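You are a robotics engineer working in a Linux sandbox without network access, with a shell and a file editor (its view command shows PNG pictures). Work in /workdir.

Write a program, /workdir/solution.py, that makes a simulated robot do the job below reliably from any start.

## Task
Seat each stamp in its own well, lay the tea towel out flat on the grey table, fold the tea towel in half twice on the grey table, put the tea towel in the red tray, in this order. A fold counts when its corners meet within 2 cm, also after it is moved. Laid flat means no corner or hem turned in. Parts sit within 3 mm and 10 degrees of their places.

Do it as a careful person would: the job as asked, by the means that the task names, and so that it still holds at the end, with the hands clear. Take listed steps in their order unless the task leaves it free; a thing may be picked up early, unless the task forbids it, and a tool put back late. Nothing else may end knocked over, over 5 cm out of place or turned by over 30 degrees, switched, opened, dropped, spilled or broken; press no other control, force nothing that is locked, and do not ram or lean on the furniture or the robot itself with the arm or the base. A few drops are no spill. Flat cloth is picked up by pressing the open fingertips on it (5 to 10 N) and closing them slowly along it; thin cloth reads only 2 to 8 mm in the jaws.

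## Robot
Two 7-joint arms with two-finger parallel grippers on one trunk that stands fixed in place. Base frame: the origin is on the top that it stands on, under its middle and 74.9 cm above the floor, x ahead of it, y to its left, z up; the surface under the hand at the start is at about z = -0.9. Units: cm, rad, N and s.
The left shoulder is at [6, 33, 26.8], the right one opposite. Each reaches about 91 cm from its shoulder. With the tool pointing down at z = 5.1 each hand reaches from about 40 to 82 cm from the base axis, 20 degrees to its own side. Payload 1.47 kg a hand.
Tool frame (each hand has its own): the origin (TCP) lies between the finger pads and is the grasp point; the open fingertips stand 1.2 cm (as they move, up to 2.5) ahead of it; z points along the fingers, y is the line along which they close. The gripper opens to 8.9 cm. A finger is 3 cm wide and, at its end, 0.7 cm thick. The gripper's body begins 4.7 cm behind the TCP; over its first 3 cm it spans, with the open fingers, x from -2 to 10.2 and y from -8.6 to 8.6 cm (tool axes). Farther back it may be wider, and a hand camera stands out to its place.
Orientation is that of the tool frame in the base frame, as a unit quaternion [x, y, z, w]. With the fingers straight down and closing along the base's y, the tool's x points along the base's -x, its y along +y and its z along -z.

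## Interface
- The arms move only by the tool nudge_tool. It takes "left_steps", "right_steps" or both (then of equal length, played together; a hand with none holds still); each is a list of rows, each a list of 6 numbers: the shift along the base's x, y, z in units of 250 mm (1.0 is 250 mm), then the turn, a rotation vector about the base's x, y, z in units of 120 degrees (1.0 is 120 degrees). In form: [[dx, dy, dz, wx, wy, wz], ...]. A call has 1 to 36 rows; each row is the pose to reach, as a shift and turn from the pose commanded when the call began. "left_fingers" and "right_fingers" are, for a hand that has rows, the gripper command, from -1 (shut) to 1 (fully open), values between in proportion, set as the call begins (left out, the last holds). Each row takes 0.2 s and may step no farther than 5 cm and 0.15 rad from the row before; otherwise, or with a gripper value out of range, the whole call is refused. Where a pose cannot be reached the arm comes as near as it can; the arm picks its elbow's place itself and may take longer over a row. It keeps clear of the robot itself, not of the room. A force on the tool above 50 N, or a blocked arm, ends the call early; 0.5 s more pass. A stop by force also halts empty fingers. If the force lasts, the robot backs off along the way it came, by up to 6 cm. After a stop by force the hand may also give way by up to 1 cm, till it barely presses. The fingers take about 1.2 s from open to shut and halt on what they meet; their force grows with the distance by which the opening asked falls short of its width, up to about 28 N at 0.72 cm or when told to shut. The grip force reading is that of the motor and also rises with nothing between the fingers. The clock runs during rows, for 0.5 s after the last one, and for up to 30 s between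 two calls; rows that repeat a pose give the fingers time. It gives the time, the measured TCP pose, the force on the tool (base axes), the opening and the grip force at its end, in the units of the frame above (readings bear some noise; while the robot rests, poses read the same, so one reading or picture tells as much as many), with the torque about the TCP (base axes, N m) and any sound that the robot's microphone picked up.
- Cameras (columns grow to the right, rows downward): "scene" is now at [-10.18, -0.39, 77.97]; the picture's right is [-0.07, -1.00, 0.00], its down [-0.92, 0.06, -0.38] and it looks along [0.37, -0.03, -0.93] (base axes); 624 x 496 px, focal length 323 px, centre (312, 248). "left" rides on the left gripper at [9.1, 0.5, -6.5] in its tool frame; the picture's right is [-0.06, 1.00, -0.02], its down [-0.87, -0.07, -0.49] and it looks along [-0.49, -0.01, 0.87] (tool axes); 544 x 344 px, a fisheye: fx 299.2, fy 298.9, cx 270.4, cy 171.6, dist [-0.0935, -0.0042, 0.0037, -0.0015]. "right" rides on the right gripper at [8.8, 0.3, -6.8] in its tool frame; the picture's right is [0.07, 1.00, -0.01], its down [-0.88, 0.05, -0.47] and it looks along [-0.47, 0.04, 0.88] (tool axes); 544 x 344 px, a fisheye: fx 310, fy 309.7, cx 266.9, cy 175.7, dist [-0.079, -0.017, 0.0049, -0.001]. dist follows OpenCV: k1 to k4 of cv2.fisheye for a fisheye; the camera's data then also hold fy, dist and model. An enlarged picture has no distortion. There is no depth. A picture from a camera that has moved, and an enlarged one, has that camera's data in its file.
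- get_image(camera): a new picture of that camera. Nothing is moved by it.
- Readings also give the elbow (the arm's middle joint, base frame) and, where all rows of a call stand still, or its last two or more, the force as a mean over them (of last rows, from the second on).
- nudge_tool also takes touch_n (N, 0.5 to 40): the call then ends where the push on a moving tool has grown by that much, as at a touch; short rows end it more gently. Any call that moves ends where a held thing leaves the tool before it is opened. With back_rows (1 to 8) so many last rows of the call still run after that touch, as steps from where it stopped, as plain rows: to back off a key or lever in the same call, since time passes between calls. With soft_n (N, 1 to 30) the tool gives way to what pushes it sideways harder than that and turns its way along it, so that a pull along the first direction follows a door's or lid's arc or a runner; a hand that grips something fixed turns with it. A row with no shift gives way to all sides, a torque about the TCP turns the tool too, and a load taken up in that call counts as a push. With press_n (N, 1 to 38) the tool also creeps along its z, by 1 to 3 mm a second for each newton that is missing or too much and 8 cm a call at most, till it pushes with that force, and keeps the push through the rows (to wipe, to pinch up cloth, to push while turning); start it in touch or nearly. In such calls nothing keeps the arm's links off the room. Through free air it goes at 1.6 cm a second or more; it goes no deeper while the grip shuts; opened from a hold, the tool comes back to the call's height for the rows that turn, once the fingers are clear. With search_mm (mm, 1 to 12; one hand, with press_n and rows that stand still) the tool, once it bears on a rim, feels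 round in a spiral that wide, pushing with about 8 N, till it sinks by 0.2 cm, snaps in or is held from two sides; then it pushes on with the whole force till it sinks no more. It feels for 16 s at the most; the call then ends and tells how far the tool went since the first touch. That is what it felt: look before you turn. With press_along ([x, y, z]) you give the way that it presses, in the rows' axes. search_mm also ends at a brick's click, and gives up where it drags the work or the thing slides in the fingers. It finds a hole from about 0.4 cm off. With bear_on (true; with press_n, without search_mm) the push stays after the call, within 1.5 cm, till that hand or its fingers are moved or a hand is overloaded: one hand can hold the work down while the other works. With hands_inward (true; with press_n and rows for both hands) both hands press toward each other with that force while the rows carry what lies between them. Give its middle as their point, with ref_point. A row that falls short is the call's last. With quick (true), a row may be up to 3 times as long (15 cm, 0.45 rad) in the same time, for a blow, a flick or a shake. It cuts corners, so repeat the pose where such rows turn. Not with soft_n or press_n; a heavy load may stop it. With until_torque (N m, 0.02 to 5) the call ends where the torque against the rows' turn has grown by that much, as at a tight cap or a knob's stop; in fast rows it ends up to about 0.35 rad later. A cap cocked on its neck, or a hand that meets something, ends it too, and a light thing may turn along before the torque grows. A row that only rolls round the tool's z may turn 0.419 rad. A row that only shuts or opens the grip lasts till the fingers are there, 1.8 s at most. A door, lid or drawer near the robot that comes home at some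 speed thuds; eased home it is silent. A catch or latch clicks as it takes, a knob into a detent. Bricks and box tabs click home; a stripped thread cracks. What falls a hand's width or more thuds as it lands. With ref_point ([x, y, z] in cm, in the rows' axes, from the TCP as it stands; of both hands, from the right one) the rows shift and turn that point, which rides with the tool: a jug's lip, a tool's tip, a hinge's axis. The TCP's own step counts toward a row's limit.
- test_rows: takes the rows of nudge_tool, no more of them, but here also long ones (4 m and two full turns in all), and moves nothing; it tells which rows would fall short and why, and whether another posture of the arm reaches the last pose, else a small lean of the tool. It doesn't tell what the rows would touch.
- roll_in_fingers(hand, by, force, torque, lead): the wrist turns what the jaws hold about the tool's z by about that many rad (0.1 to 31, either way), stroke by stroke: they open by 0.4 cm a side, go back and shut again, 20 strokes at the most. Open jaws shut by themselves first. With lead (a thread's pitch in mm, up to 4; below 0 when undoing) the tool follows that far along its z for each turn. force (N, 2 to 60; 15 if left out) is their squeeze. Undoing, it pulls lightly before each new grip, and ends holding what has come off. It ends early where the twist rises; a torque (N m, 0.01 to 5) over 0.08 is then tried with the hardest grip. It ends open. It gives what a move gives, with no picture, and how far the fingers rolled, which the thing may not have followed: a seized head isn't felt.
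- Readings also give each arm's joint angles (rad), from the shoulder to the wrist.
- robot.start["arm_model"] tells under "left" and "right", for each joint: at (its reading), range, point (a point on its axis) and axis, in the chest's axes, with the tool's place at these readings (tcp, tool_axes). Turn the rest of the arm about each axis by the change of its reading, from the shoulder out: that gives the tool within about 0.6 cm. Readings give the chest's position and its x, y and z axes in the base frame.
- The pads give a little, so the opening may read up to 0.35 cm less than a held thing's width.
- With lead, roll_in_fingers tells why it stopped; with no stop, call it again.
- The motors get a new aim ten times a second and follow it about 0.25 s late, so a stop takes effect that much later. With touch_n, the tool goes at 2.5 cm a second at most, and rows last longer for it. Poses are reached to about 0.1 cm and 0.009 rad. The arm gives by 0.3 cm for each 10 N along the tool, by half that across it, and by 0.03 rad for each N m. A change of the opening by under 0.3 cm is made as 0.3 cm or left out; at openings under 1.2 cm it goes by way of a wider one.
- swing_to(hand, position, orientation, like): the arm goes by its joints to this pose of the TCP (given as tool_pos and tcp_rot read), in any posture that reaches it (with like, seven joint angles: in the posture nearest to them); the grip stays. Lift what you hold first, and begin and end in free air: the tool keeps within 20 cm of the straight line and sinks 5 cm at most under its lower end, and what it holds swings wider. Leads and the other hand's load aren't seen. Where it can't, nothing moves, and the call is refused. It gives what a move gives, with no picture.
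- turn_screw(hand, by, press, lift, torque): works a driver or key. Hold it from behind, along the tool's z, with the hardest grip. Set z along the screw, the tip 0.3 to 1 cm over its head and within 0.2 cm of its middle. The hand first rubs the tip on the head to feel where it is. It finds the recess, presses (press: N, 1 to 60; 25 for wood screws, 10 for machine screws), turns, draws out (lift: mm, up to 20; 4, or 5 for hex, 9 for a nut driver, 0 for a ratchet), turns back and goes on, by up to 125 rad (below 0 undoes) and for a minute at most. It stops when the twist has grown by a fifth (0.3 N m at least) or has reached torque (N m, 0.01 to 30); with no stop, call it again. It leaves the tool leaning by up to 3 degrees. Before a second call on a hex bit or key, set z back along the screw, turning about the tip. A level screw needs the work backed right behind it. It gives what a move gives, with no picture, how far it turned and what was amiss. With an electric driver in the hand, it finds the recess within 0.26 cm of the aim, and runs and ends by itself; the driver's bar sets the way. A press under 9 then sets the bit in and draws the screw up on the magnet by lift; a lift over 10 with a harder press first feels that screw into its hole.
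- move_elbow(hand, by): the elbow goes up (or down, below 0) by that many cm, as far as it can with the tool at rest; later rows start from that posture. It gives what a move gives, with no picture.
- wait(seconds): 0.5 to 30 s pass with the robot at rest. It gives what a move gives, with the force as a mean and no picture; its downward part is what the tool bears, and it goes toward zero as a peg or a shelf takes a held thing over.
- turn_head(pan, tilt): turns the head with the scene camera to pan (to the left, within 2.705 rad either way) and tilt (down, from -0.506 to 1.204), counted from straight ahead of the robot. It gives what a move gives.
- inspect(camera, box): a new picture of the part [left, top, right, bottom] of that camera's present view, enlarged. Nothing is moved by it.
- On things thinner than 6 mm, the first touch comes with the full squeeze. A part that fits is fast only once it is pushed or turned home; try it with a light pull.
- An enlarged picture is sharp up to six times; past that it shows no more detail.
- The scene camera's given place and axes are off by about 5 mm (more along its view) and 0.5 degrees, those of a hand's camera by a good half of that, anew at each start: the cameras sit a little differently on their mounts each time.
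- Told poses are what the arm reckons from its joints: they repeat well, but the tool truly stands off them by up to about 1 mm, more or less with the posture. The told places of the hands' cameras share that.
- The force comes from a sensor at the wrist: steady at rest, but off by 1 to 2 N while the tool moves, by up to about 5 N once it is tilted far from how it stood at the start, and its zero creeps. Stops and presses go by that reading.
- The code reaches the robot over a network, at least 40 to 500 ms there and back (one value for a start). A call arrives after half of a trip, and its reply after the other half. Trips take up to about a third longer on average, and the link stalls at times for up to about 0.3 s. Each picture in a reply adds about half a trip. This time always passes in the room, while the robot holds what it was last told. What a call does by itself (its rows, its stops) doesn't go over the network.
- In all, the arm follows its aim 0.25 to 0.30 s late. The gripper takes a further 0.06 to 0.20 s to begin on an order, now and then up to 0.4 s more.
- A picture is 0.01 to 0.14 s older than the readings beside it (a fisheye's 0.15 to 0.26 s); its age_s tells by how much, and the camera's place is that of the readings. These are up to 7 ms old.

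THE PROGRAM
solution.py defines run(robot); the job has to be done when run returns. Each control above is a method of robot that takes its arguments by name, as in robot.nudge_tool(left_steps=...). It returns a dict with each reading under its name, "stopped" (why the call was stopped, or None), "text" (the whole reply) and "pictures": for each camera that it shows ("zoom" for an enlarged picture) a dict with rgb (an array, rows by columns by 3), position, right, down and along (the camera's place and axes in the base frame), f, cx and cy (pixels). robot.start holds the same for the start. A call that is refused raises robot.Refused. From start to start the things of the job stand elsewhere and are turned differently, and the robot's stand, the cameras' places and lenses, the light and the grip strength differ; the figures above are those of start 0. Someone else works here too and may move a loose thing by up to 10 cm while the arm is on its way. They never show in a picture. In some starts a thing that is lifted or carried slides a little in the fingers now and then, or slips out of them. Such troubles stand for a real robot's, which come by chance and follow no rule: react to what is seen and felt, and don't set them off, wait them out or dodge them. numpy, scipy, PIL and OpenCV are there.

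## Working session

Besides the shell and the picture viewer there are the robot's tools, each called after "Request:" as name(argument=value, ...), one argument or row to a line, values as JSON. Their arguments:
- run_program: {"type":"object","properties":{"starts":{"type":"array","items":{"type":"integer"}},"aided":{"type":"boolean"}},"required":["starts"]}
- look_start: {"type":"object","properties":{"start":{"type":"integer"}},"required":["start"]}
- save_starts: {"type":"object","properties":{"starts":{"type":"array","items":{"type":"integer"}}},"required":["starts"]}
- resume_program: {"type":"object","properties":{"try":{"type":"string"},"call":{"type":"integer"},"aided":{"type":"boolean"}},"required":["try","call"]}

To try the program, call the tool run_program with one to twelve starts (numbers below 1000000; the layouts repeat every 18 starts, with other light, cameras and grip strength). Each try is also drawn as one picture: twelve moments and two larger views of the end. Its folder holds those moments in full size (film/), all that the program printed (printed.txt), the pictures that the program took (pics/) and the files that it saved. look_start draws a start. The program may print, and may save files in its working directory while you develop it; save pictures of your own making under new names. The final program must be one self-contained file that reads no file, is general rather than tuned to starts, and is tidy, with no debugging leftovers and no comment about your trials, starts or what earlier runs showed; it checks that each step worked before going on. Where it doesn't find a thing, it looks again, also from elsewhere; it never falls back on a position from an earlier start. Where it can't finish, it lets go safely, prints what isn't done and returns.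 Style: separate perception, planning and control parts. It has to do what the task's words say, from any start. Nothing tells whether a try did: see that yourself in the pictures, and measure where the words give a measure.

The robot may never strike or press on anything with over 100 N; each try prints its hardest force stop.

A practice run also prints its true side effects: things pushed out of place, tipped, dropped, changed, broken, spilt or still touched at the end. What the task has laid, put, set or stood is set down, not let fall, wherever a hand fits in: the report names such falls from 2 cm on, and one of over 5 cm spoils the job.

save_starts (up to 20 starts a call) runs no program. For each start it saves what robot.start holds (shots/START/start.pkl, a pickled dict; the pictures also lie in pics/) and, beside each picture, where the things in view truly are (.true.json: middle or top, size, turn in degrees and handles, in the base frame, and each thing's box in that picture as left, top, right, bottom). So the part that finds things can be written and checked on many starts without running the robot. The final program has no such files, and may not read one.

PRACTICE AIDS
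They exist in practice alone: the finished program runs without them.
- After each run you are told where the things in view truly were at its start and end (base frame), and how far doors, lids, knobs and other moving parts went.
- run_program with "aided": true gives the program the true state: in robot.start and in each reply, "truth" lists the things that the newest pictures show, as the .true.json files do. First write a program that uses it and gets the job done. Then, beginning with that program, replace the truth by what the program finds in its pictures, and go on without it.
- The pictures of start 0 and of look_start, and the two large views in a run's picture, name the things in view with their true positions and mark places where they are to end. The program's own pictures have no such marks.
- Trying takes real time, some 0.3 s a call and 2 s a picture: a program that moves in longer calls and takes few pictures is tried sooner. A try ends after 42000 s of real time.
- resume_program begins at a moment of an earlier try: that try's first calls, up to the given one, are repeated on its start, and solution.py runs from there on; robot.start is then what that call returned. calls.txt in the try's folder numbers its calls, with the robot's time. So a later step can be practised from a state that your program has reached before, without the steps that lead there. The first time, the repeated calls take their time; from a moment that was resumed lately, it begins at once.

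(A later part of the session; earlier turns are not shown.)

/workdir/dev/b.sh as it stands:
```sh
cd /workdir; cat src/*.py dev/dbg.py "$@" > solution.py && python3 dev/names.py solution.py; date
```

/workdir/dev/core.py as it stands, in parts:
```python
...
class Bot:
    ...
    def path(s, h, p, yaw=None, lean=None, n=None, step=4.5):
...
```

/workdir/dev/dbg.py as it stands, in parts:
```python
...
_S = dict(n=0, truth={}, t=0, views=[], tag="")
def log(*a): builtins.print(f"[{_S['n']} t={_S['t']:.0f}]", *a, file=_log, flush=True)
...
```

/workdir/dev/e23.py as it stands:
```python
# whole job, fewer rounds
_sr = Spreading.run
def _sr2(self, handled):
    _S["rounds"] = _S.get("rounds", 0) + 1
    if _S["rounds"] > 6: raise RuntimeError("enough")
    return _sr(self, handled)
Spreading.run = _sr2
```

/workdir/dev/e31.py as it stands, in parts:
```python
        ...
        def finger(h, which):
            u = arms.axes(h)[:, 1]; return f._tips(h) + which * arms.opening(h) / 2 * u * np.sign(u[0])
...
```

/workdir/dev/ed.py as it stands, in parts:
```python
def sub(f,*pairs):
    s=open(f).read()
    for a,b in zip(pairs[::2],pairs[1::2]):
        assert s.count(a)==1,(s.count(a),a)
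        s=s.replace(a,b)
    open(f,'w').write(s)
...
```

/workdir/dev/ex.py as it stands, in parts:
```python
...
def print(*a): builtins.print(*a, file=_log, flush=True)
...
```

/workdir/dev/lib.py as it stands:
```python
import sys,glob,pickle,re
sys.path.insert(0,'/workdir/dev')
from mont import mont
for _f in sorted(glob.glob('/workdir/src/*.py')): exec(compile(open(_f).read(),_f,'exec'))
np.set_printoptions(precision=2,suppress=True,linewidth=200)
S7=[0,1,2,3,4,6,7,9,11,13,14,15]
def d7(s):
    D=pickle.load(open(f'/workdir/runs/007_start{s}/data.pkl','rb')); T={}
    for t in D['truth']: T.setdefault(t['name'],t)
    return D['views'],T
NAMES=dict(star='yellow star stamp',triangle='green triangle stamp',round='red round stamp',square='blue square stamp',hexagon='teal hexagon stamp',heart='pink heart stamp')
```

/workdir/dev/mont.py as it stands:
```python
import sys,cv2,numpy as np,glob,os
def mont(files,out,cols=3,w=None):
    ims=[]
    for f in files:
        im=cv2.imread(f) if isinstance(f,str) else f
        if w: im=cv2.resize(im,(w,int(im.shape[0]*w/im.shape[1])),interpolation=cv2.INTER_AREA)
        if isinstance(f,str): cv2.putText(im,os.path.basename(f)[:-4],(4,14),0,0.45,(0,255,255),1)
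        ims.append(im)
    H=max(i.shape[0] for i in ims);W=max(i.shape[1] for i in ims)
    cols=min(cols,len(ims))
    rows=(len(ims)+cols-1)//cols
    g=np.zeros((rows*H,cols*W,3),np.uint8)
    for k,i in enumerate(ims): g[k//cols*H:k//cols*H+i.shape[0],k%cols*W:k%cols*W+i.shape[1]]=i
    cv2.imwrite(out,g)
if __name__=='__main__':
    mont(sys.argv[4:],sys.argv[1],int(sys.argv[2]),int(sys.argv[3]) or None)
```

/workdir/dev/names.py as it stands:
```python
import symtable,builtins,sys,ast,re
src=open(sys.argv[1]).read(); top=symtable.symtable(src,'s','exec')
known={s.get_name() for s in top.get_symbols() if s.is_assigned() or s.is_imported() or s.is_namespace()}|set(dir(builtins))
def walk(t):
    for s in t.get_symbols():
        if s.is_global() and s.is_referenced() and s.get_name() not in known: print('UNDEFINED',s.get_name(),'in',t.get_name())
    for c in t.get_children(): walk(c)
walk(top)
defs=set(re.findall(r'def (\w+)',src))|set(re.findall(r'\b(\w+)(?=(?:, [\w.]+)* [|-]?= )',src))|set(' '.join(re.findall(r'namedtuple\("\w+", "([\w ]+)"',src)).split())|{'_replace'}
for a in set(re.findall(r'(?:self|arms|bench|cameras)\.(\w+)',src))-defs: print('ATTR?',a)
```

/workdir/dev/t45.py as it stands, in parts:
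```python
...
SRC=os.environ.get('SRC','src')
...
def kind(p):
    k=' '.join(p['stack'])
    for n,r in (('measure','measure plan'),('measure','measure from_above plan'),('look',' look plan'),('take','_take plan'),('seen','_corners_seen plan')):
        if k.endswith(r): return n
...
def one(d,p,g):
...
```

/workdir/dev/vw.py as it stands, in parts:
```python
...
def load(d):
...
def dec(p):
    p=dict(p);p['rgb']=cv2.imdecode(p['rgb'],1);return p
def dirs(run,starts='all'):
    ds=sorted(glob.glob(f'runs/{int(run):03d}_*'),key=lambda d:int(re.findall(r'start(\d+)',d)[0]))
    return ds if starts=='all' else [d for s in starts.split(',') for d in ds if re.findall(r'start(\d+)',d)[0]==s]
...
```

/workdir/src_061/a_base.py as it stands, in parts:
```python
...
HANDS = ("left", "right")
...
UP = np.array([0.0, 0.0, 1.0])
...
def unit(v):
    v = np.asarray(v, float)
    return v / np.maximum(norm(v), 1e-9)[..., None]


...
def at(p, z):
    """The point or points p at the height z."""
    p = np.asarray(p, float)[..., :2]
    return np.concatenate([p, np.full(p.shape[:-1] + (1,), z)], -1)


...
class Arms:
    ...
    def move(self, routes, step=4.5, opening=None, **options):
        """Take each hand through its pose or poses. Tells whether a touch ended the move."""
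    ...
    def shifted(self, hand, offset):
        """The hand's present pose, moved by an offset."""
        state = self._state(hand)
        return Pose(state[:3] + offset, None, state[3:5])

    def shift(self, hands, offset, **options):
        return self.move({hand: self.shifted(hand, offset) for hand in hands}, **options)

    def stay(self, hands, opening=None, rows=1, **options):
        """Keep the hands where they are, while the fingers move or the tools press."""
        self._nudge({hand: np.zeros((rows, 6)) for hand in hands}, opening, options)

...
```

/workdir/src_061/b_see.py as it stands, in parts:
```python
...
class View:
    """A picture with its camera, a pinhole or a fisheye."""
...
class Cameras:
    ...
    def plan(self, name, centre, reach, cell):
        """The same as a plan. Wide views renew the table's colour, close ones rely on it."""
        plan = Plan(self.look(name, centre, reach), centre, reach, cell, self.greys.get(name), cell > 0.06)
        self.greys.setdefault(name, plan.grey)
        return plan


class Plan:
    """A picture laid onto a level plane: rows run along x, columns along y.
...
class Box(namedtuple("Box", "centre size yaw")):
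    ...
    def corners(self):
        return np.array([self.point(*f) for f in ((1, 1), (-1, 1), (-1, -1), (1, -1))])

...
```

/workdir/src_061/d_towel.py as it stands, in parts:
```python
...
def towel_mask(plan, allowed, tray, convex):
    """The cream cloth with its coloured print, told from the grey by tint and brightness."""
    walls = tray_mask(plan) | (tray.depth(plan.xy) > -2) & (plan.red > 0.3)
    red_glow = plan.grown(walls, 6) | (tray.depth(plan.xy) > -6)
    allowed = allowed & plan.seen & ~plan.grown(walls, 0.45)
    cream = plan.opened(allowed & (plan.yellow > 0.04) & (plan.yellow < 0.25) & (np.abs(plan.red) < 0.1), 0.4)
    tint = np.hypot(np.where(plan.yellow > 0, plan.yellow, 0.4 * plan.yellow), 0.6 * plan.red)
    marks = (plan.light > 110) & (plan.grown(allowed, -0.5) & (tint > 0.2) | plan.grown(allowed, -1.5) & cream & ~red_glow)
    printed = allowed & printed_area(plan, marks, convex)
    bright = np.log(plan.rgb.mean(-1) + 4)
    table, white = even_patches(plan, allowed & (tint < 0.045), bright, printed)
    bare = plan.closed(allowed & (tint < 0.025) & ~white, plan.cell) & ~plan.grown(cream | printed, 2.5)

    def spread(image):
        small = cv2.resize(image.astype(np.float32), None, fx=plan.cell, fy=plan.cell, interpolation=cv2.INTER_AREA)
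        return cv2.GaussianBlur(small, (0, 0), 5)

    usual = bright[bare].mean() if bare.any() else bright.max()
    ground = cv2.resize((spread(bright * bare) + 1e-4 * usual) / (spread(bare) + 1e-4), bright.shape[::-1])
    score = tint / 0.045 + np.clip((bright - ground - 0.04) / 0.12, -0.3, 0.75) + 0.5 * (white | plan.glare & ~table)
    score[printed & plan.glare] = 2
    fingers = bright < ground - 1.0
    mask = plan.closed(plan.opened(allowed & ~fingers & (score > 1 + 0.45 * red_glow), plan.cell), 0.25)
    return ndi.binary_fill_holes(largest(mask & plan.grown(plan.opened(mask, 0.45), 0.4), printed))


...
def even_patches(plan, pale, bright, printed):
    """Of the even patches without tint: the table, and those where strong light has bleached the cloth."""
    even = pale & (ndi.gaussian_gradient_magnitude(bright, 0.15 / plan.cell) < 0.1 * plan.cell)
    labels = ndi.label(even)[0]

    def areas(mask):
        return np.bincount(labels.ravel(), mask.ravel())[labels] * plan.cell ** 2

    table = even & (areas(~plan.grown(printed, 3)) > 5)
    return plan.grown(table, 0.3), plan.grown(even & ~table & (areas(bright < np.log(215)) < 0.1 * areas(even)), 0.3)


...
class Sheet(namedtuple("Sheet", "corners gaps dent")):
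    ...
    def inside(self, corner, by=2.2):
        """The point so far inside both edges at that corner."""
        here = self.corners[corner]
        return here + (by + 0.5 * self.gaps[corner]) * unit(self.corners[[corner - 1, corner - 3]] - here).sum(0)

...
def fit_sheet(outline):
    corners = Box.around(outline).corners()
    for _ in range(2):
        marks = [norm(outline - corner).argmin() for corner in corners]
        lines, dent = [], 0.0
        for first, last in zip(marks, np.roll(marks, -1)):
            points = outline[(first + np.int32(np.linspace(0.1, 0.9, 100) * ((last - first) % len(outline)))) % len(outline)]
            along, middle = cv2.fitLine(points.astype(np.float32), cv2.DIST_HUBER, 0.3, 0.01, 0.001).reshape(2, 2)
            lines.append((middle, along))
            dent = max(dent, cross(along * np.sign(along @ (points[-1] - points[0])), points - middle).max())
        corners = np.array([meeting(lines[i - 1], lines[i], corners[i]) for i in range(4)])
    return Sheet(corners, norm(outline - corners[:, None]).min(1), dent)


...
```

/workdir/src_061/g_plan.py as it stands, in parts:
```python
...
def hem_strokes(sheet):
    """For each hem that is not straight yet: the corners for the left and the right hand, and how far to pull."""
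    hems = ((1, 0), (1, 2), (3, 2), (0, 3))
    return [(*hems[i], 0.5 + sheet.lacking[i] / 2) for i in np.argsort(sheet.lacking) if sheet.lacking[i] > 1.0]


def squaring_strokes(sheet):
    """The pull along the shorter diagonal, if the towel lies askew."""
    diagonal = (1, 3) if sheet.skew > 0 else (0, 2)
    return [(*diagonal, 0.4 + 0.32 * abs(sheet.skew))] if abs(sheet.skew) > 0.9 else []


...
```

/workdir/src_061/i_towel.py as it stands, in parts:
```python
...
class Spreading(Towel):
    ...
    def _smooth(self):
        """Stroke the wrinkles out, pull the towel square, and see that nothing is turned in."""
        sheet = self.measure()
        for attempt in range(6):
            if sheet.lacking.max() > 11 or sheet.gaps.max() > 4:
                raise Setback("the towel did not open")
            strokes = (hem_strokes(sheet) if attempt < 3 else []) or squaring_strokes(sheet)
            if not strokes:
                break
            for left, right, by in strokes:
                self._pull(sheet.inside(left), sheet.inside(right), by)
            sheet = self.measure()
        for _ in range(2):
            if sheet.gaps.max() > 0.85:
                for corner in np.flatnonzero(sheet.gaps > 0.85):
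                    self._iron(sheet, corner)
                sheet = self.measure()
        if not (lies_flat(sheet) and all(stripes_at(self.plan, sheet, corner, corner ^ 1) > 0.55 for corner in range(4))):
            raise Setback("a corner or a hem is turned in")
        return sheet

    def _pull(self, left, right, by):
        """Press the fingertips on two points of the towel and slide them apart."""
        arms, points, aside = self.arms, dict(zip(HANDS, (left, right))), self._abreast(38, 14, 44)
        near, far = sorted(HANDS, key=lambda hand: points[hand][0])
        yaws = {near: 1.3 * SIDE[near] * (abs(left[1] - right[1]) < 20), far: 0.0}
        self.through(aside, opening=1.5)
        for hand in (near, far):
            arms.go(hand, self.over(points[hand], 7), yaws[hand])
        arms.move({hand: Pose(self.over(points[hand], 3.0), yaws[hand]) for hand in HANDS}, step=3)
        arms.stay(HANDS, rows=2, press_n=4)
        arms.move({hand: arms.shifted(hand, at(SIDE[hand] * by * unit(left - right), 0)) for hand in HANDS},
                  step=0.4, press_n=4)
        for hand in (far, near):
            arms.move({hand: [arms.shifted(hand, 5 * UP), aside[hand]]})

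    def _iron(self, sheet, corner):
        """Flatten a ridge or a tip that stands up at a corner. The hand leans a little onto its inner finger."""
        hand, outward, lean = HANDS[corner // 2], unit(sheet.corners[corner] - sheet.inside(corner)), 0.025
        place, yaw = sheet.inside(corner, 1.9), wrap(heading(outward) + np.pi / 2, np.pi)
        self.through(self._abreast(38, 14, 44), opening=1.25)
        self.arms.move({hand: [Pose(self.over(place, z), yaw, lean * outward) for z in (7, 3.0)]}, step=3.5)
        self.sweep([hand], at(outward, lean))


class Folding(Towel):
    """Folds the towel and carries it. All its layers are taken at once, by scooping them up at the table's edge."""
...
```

View /workdir/out/m.png

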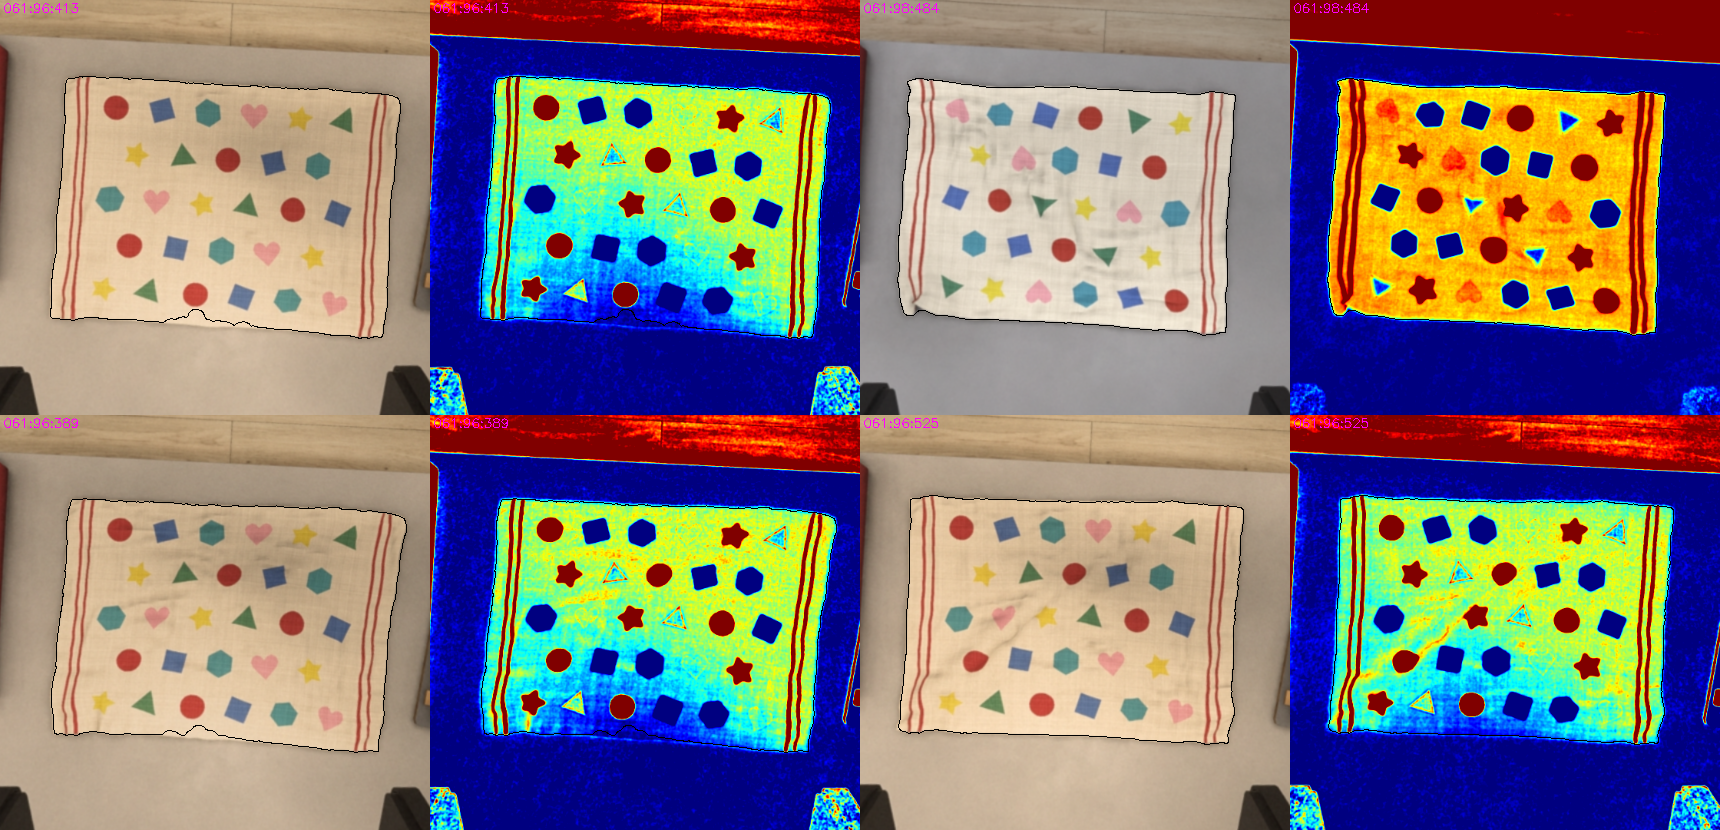

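```bash
cd /workdir; python3 - <<'E'
import sys; sys.path.insert(0,'dev')
from lib import *
import vw
V={p['n']:p for p in vw.load(vw.dirs('061','98')[0])}; ims=[]
def crop(n,c):
    v=View(vw.dec(V[n])); im=np.uint8(Plan(v,np.array(c,float),6,0.04).rgb[::-1,::-1,::-1]).copy(); cv2.putText(im,str(n),(3,12),0,0.42,(255,0,255),1); ims.append(im[:300,:300])
def S(n):
    l=[x for x in open('runs/061_start98/log.txt') if x.startswith(f'[{n} ') and 'SHEET' in x][0]; return at(np.array(eval(re.search(r'SHEET (\[\[.*\]\])',l)[1])),0)
for n in (450,462,484): crop(n,S(n)[1])
crop(522,S(495)[1]+(3.6,0,0)); crop(550,S(550)[1]); crop(568,S(563)[0]); crop(607,S(607)[1]); crop(652,S(646)[3]); crop(681,(53,16,1)); crop(699,(51.7,13.9,1.4))
mont(ims,'out/m.png',5)
E
```

```text
(no output)
```

View /workdir/out/m.png

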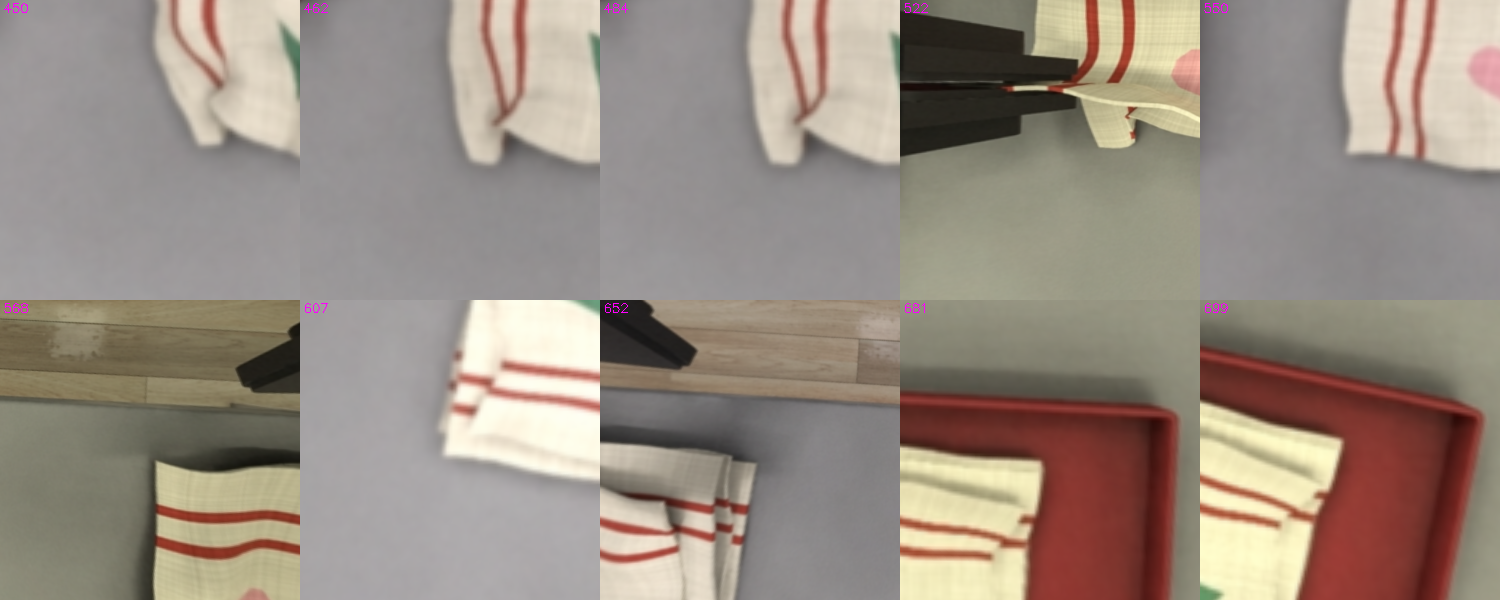

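```bash
cd /workdir; cat > /tmp/p.py <<'E'
import sys; sys.path.insert(0,'dev')
from ed import *
sub('src/d_towel.py','score[printed & plan.glare] = 2','score[printed & (plan.glare | (bright > ground + 0.12))] = 2','bright < np.log(215)','bright < np.log(200)')
sub('src/i_towel.py','''            strokes = (hem_strokes(sheet) if attempt < 3 else []) or squaring_strokes(sheet)
''','''            hems, squaring = hem_strokes(sheet) if attempt < 4 else [], squaring_strokes(sheet)
            strokes = (squaring or hems) if attempt % 2 else (hems or squaring)
''','''        for _ in range(2):
            if sheet.gaps.max() > 0.85:
                for corner in np.flatnonzero(sheet.gaps > 0.85):
                    self._iron(sheet, corner)
''','''        for slant in (1.0, 0.0):
            if sheet.gaps.max() > 0.85:
                for corner in np.flatnonzero(sheet.gaps > 0.85):
                    self._iron(sheet, corner, slant)
''','''        for hand in (far, near):
            arms.move({hand: [arms.shifted(hand, 5 * UP), aside[hand]]})
''','''        arms.shift(HANDS, UP)
        arms.stay(HANDS, 4.0)
        for hand in (far, near):
            arms.move({hand: [arms.shifted(hand, 7 * UP), aside[hand]]})
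''','''    def _iron(self, sheet, corner):
        """Flatten a ridge or a tip that stands up at a corner. The hand leans a little onto its inner finger."""
        hand, outward, lean = HANDS[corner // 2], unit(sheet.corners[corner] - sheet.inside(corner)), 0.025
''','''    def _iron(self, sheet, corner, slant):
        """Flatten a pleat or a raised tip at a corner, along the long hem (slant 0) or the diagonal (1).

        The hand leans a little onto its inner finger.
        """
        long, short = unit(sheet.corners[corner] - sheet.corners[[3 - corner, corner ^ 1]])
        hand, outward, lean = HANDS[corner // 2], unit(long + slant * short), 0.025
''')
E
python3 /tmp/p.py; sed -n '40,70p' dev/t45.py; cat dev/t46.py | head -30
```

```text
        return [(c.tip,c.score,c.hand) for c in find_corners(pl,o)]
    except (Setback,ValueError,IndexError,cv2.error) as e: return None
def job(d):
    out={}
    if not os.path.exists(d+'/state.pkl'): return out
    for p in load(d):
        if kind(p) in KINDS and 'tea towel' in p['truth']:
            for g in GAINS:
                if g==1 or '041' in d: out[d[5:],p['n'],kind(p),g]=(one(d,p,g),np.array(p['truth']['tea towel']['own_corners']))
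    return out
if __name__=='__main__':
    from multiprocessing import Pool
    GAINS=eval(sys.argv[1]); KINDS=sys.argv[2].split(',') if len(sys.argv)>2 else ('measure','look','take','seen'); R={}
    with Pool(os.cpu_count()) as P:
        for o in P.imap_unordered(job,dirs(41)+dirs(48)+dirs(39)): R.update(o)
    pickle.dump(R,open(f'out/reg_{SRC}.pkl','wb')); print(len(R))
"""compare out/reg_X with the reference at gain 1"""
import sys,pickle,numpy as np
norm=lambda v:np.linalg.norm(v,axis=-1)
A=pickle.load(open('out/reg_src_048.pkl','rb')); B=pickle.load(open(f'out/reg_{sys.argv[1]}.pkl','rb')); N=int(sys.argv[2]) if len(sys.argv)>2 else 0
def found(r,C): return {i for i,c in enumerate(C) for t,s,h in r or [] if s>0.75 and norm(t-c[:2])<2}
S={}
for (d,n,k,g),(r,C) in B.items():
    ref=A[d,n,k,1][0]
    if k=='measure': e=9 if r is None or ref is None else np.abs(r[0]-ref[0]).max()
    elif k=='seen': e=0 if r is None and ref is None else 9 if r is None else -9 if ref is None else norm(r-ref)
    else: e=len(found(ref,C))-len(found(r,C))+(9 if r is None else 0)
    S.setdefault((k,g),[]).append((e,f"{int(d[:3])}:{d.split('start')[1]}:{n}"))
for (k,g),L in sorted(S.items()):
    e=np.array([a for a,_ in L]); print(k,g,len(e),'>0.35:',(e>0.35).sum(),'>0.9:',(e>0.9).sum(),'none',(e>8).sum(),'gained',(e<0).sum(),' '.join(f'{b}={a:.1f}' for a,b in sorted(L)[::-1][:N] if a>0.35))
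```

```bash
cd /workdir; cat > dev/t67.py <<'E'
"""SRC=x t67.py runs : all towel views -> out/cmp_SRC.pkl ; t67.py cmp A B"""
import sys; sys.path.insert(0,'dev')
from t45 import *
def job2(d): return {(d[5:],p['n'],kind(p)):one(d,p,1) for p in load(d) if kind(p) in ('measure','look','take')}
if __name__=='__main__':
  if sys.argv[1]=='cmp':
    A,B=(pickle.load(open(f'out/cmp_{s}.pkl','rb')) for s in sys.argv[2:4]); print(len(A))
    for k in sorted(A):
        a,b=A[k],B[k]
        if (a is None)!=(b is None): print(k,'none')
        elif a is None: pass
        elif k[2]=='measure':
            if np.abs(a[0]-b[0]).max()>0.25: print(k,np.abs(a[0]-b[0]).max().round(1))
        else:
            t=lambda r:sorted((round(float(c[0][0])),round(float(c[0][1]))) for c in r if c[1]>0.75)
            if len(t(a))!=len(t(b)): print(k,t(a),t(b))
  else:
    from multiprocessing import Pool
    R={}
    with Pool(2) as P:
        for o in P.imap_unordered(job2,sum((dirs(r) for r in sys.argv[1:]),[])): R.update(o)
    pickle.dump(R,open(f'out/cmp_{SRC}.pkl','wb'))
E
time (SRC=src_061 python3 dev/t67.py 61 52; SRC=src python3 dev/t67.py 61 52; python3 dev/t67.py cmp src_061 src)
```

```text
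807
('052_start1014', 807, 'measure') 0.3
('052_start1021', 377, 'measure') 0.3
('052_start1021', 630, 'measure') 0.3
('052_start1035', 826, 'look') [] [(34, 15)]
real	2m8.539s
user	3m56.303s
sys	0m5.859s
```

```bash
cd /workdir; cat > dev/e29.py <<'E'
# the first loading scoop counts as failed in about half of the starts
_sc = Folding._scoop
def _sc2(self, scoop):
    ok = _sc(self, scoop)
    k = int(np.asarray(self.arms.robot.start["pictures"]["scene"]["rgb"], np.int64).sum() % 1009)
    if scoop.descent is None and k % 2 and not _S.get("forced"):
        _S["forced"] = True; log("FORCED scoop failure"); return False
    return ok
Folding._scoop = _sc2
E
sh dev/b.sh dev/full.py dev/e29.py dev/e23.py; cp -r src src_064
```

```text
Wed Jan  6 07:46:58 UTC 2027
```

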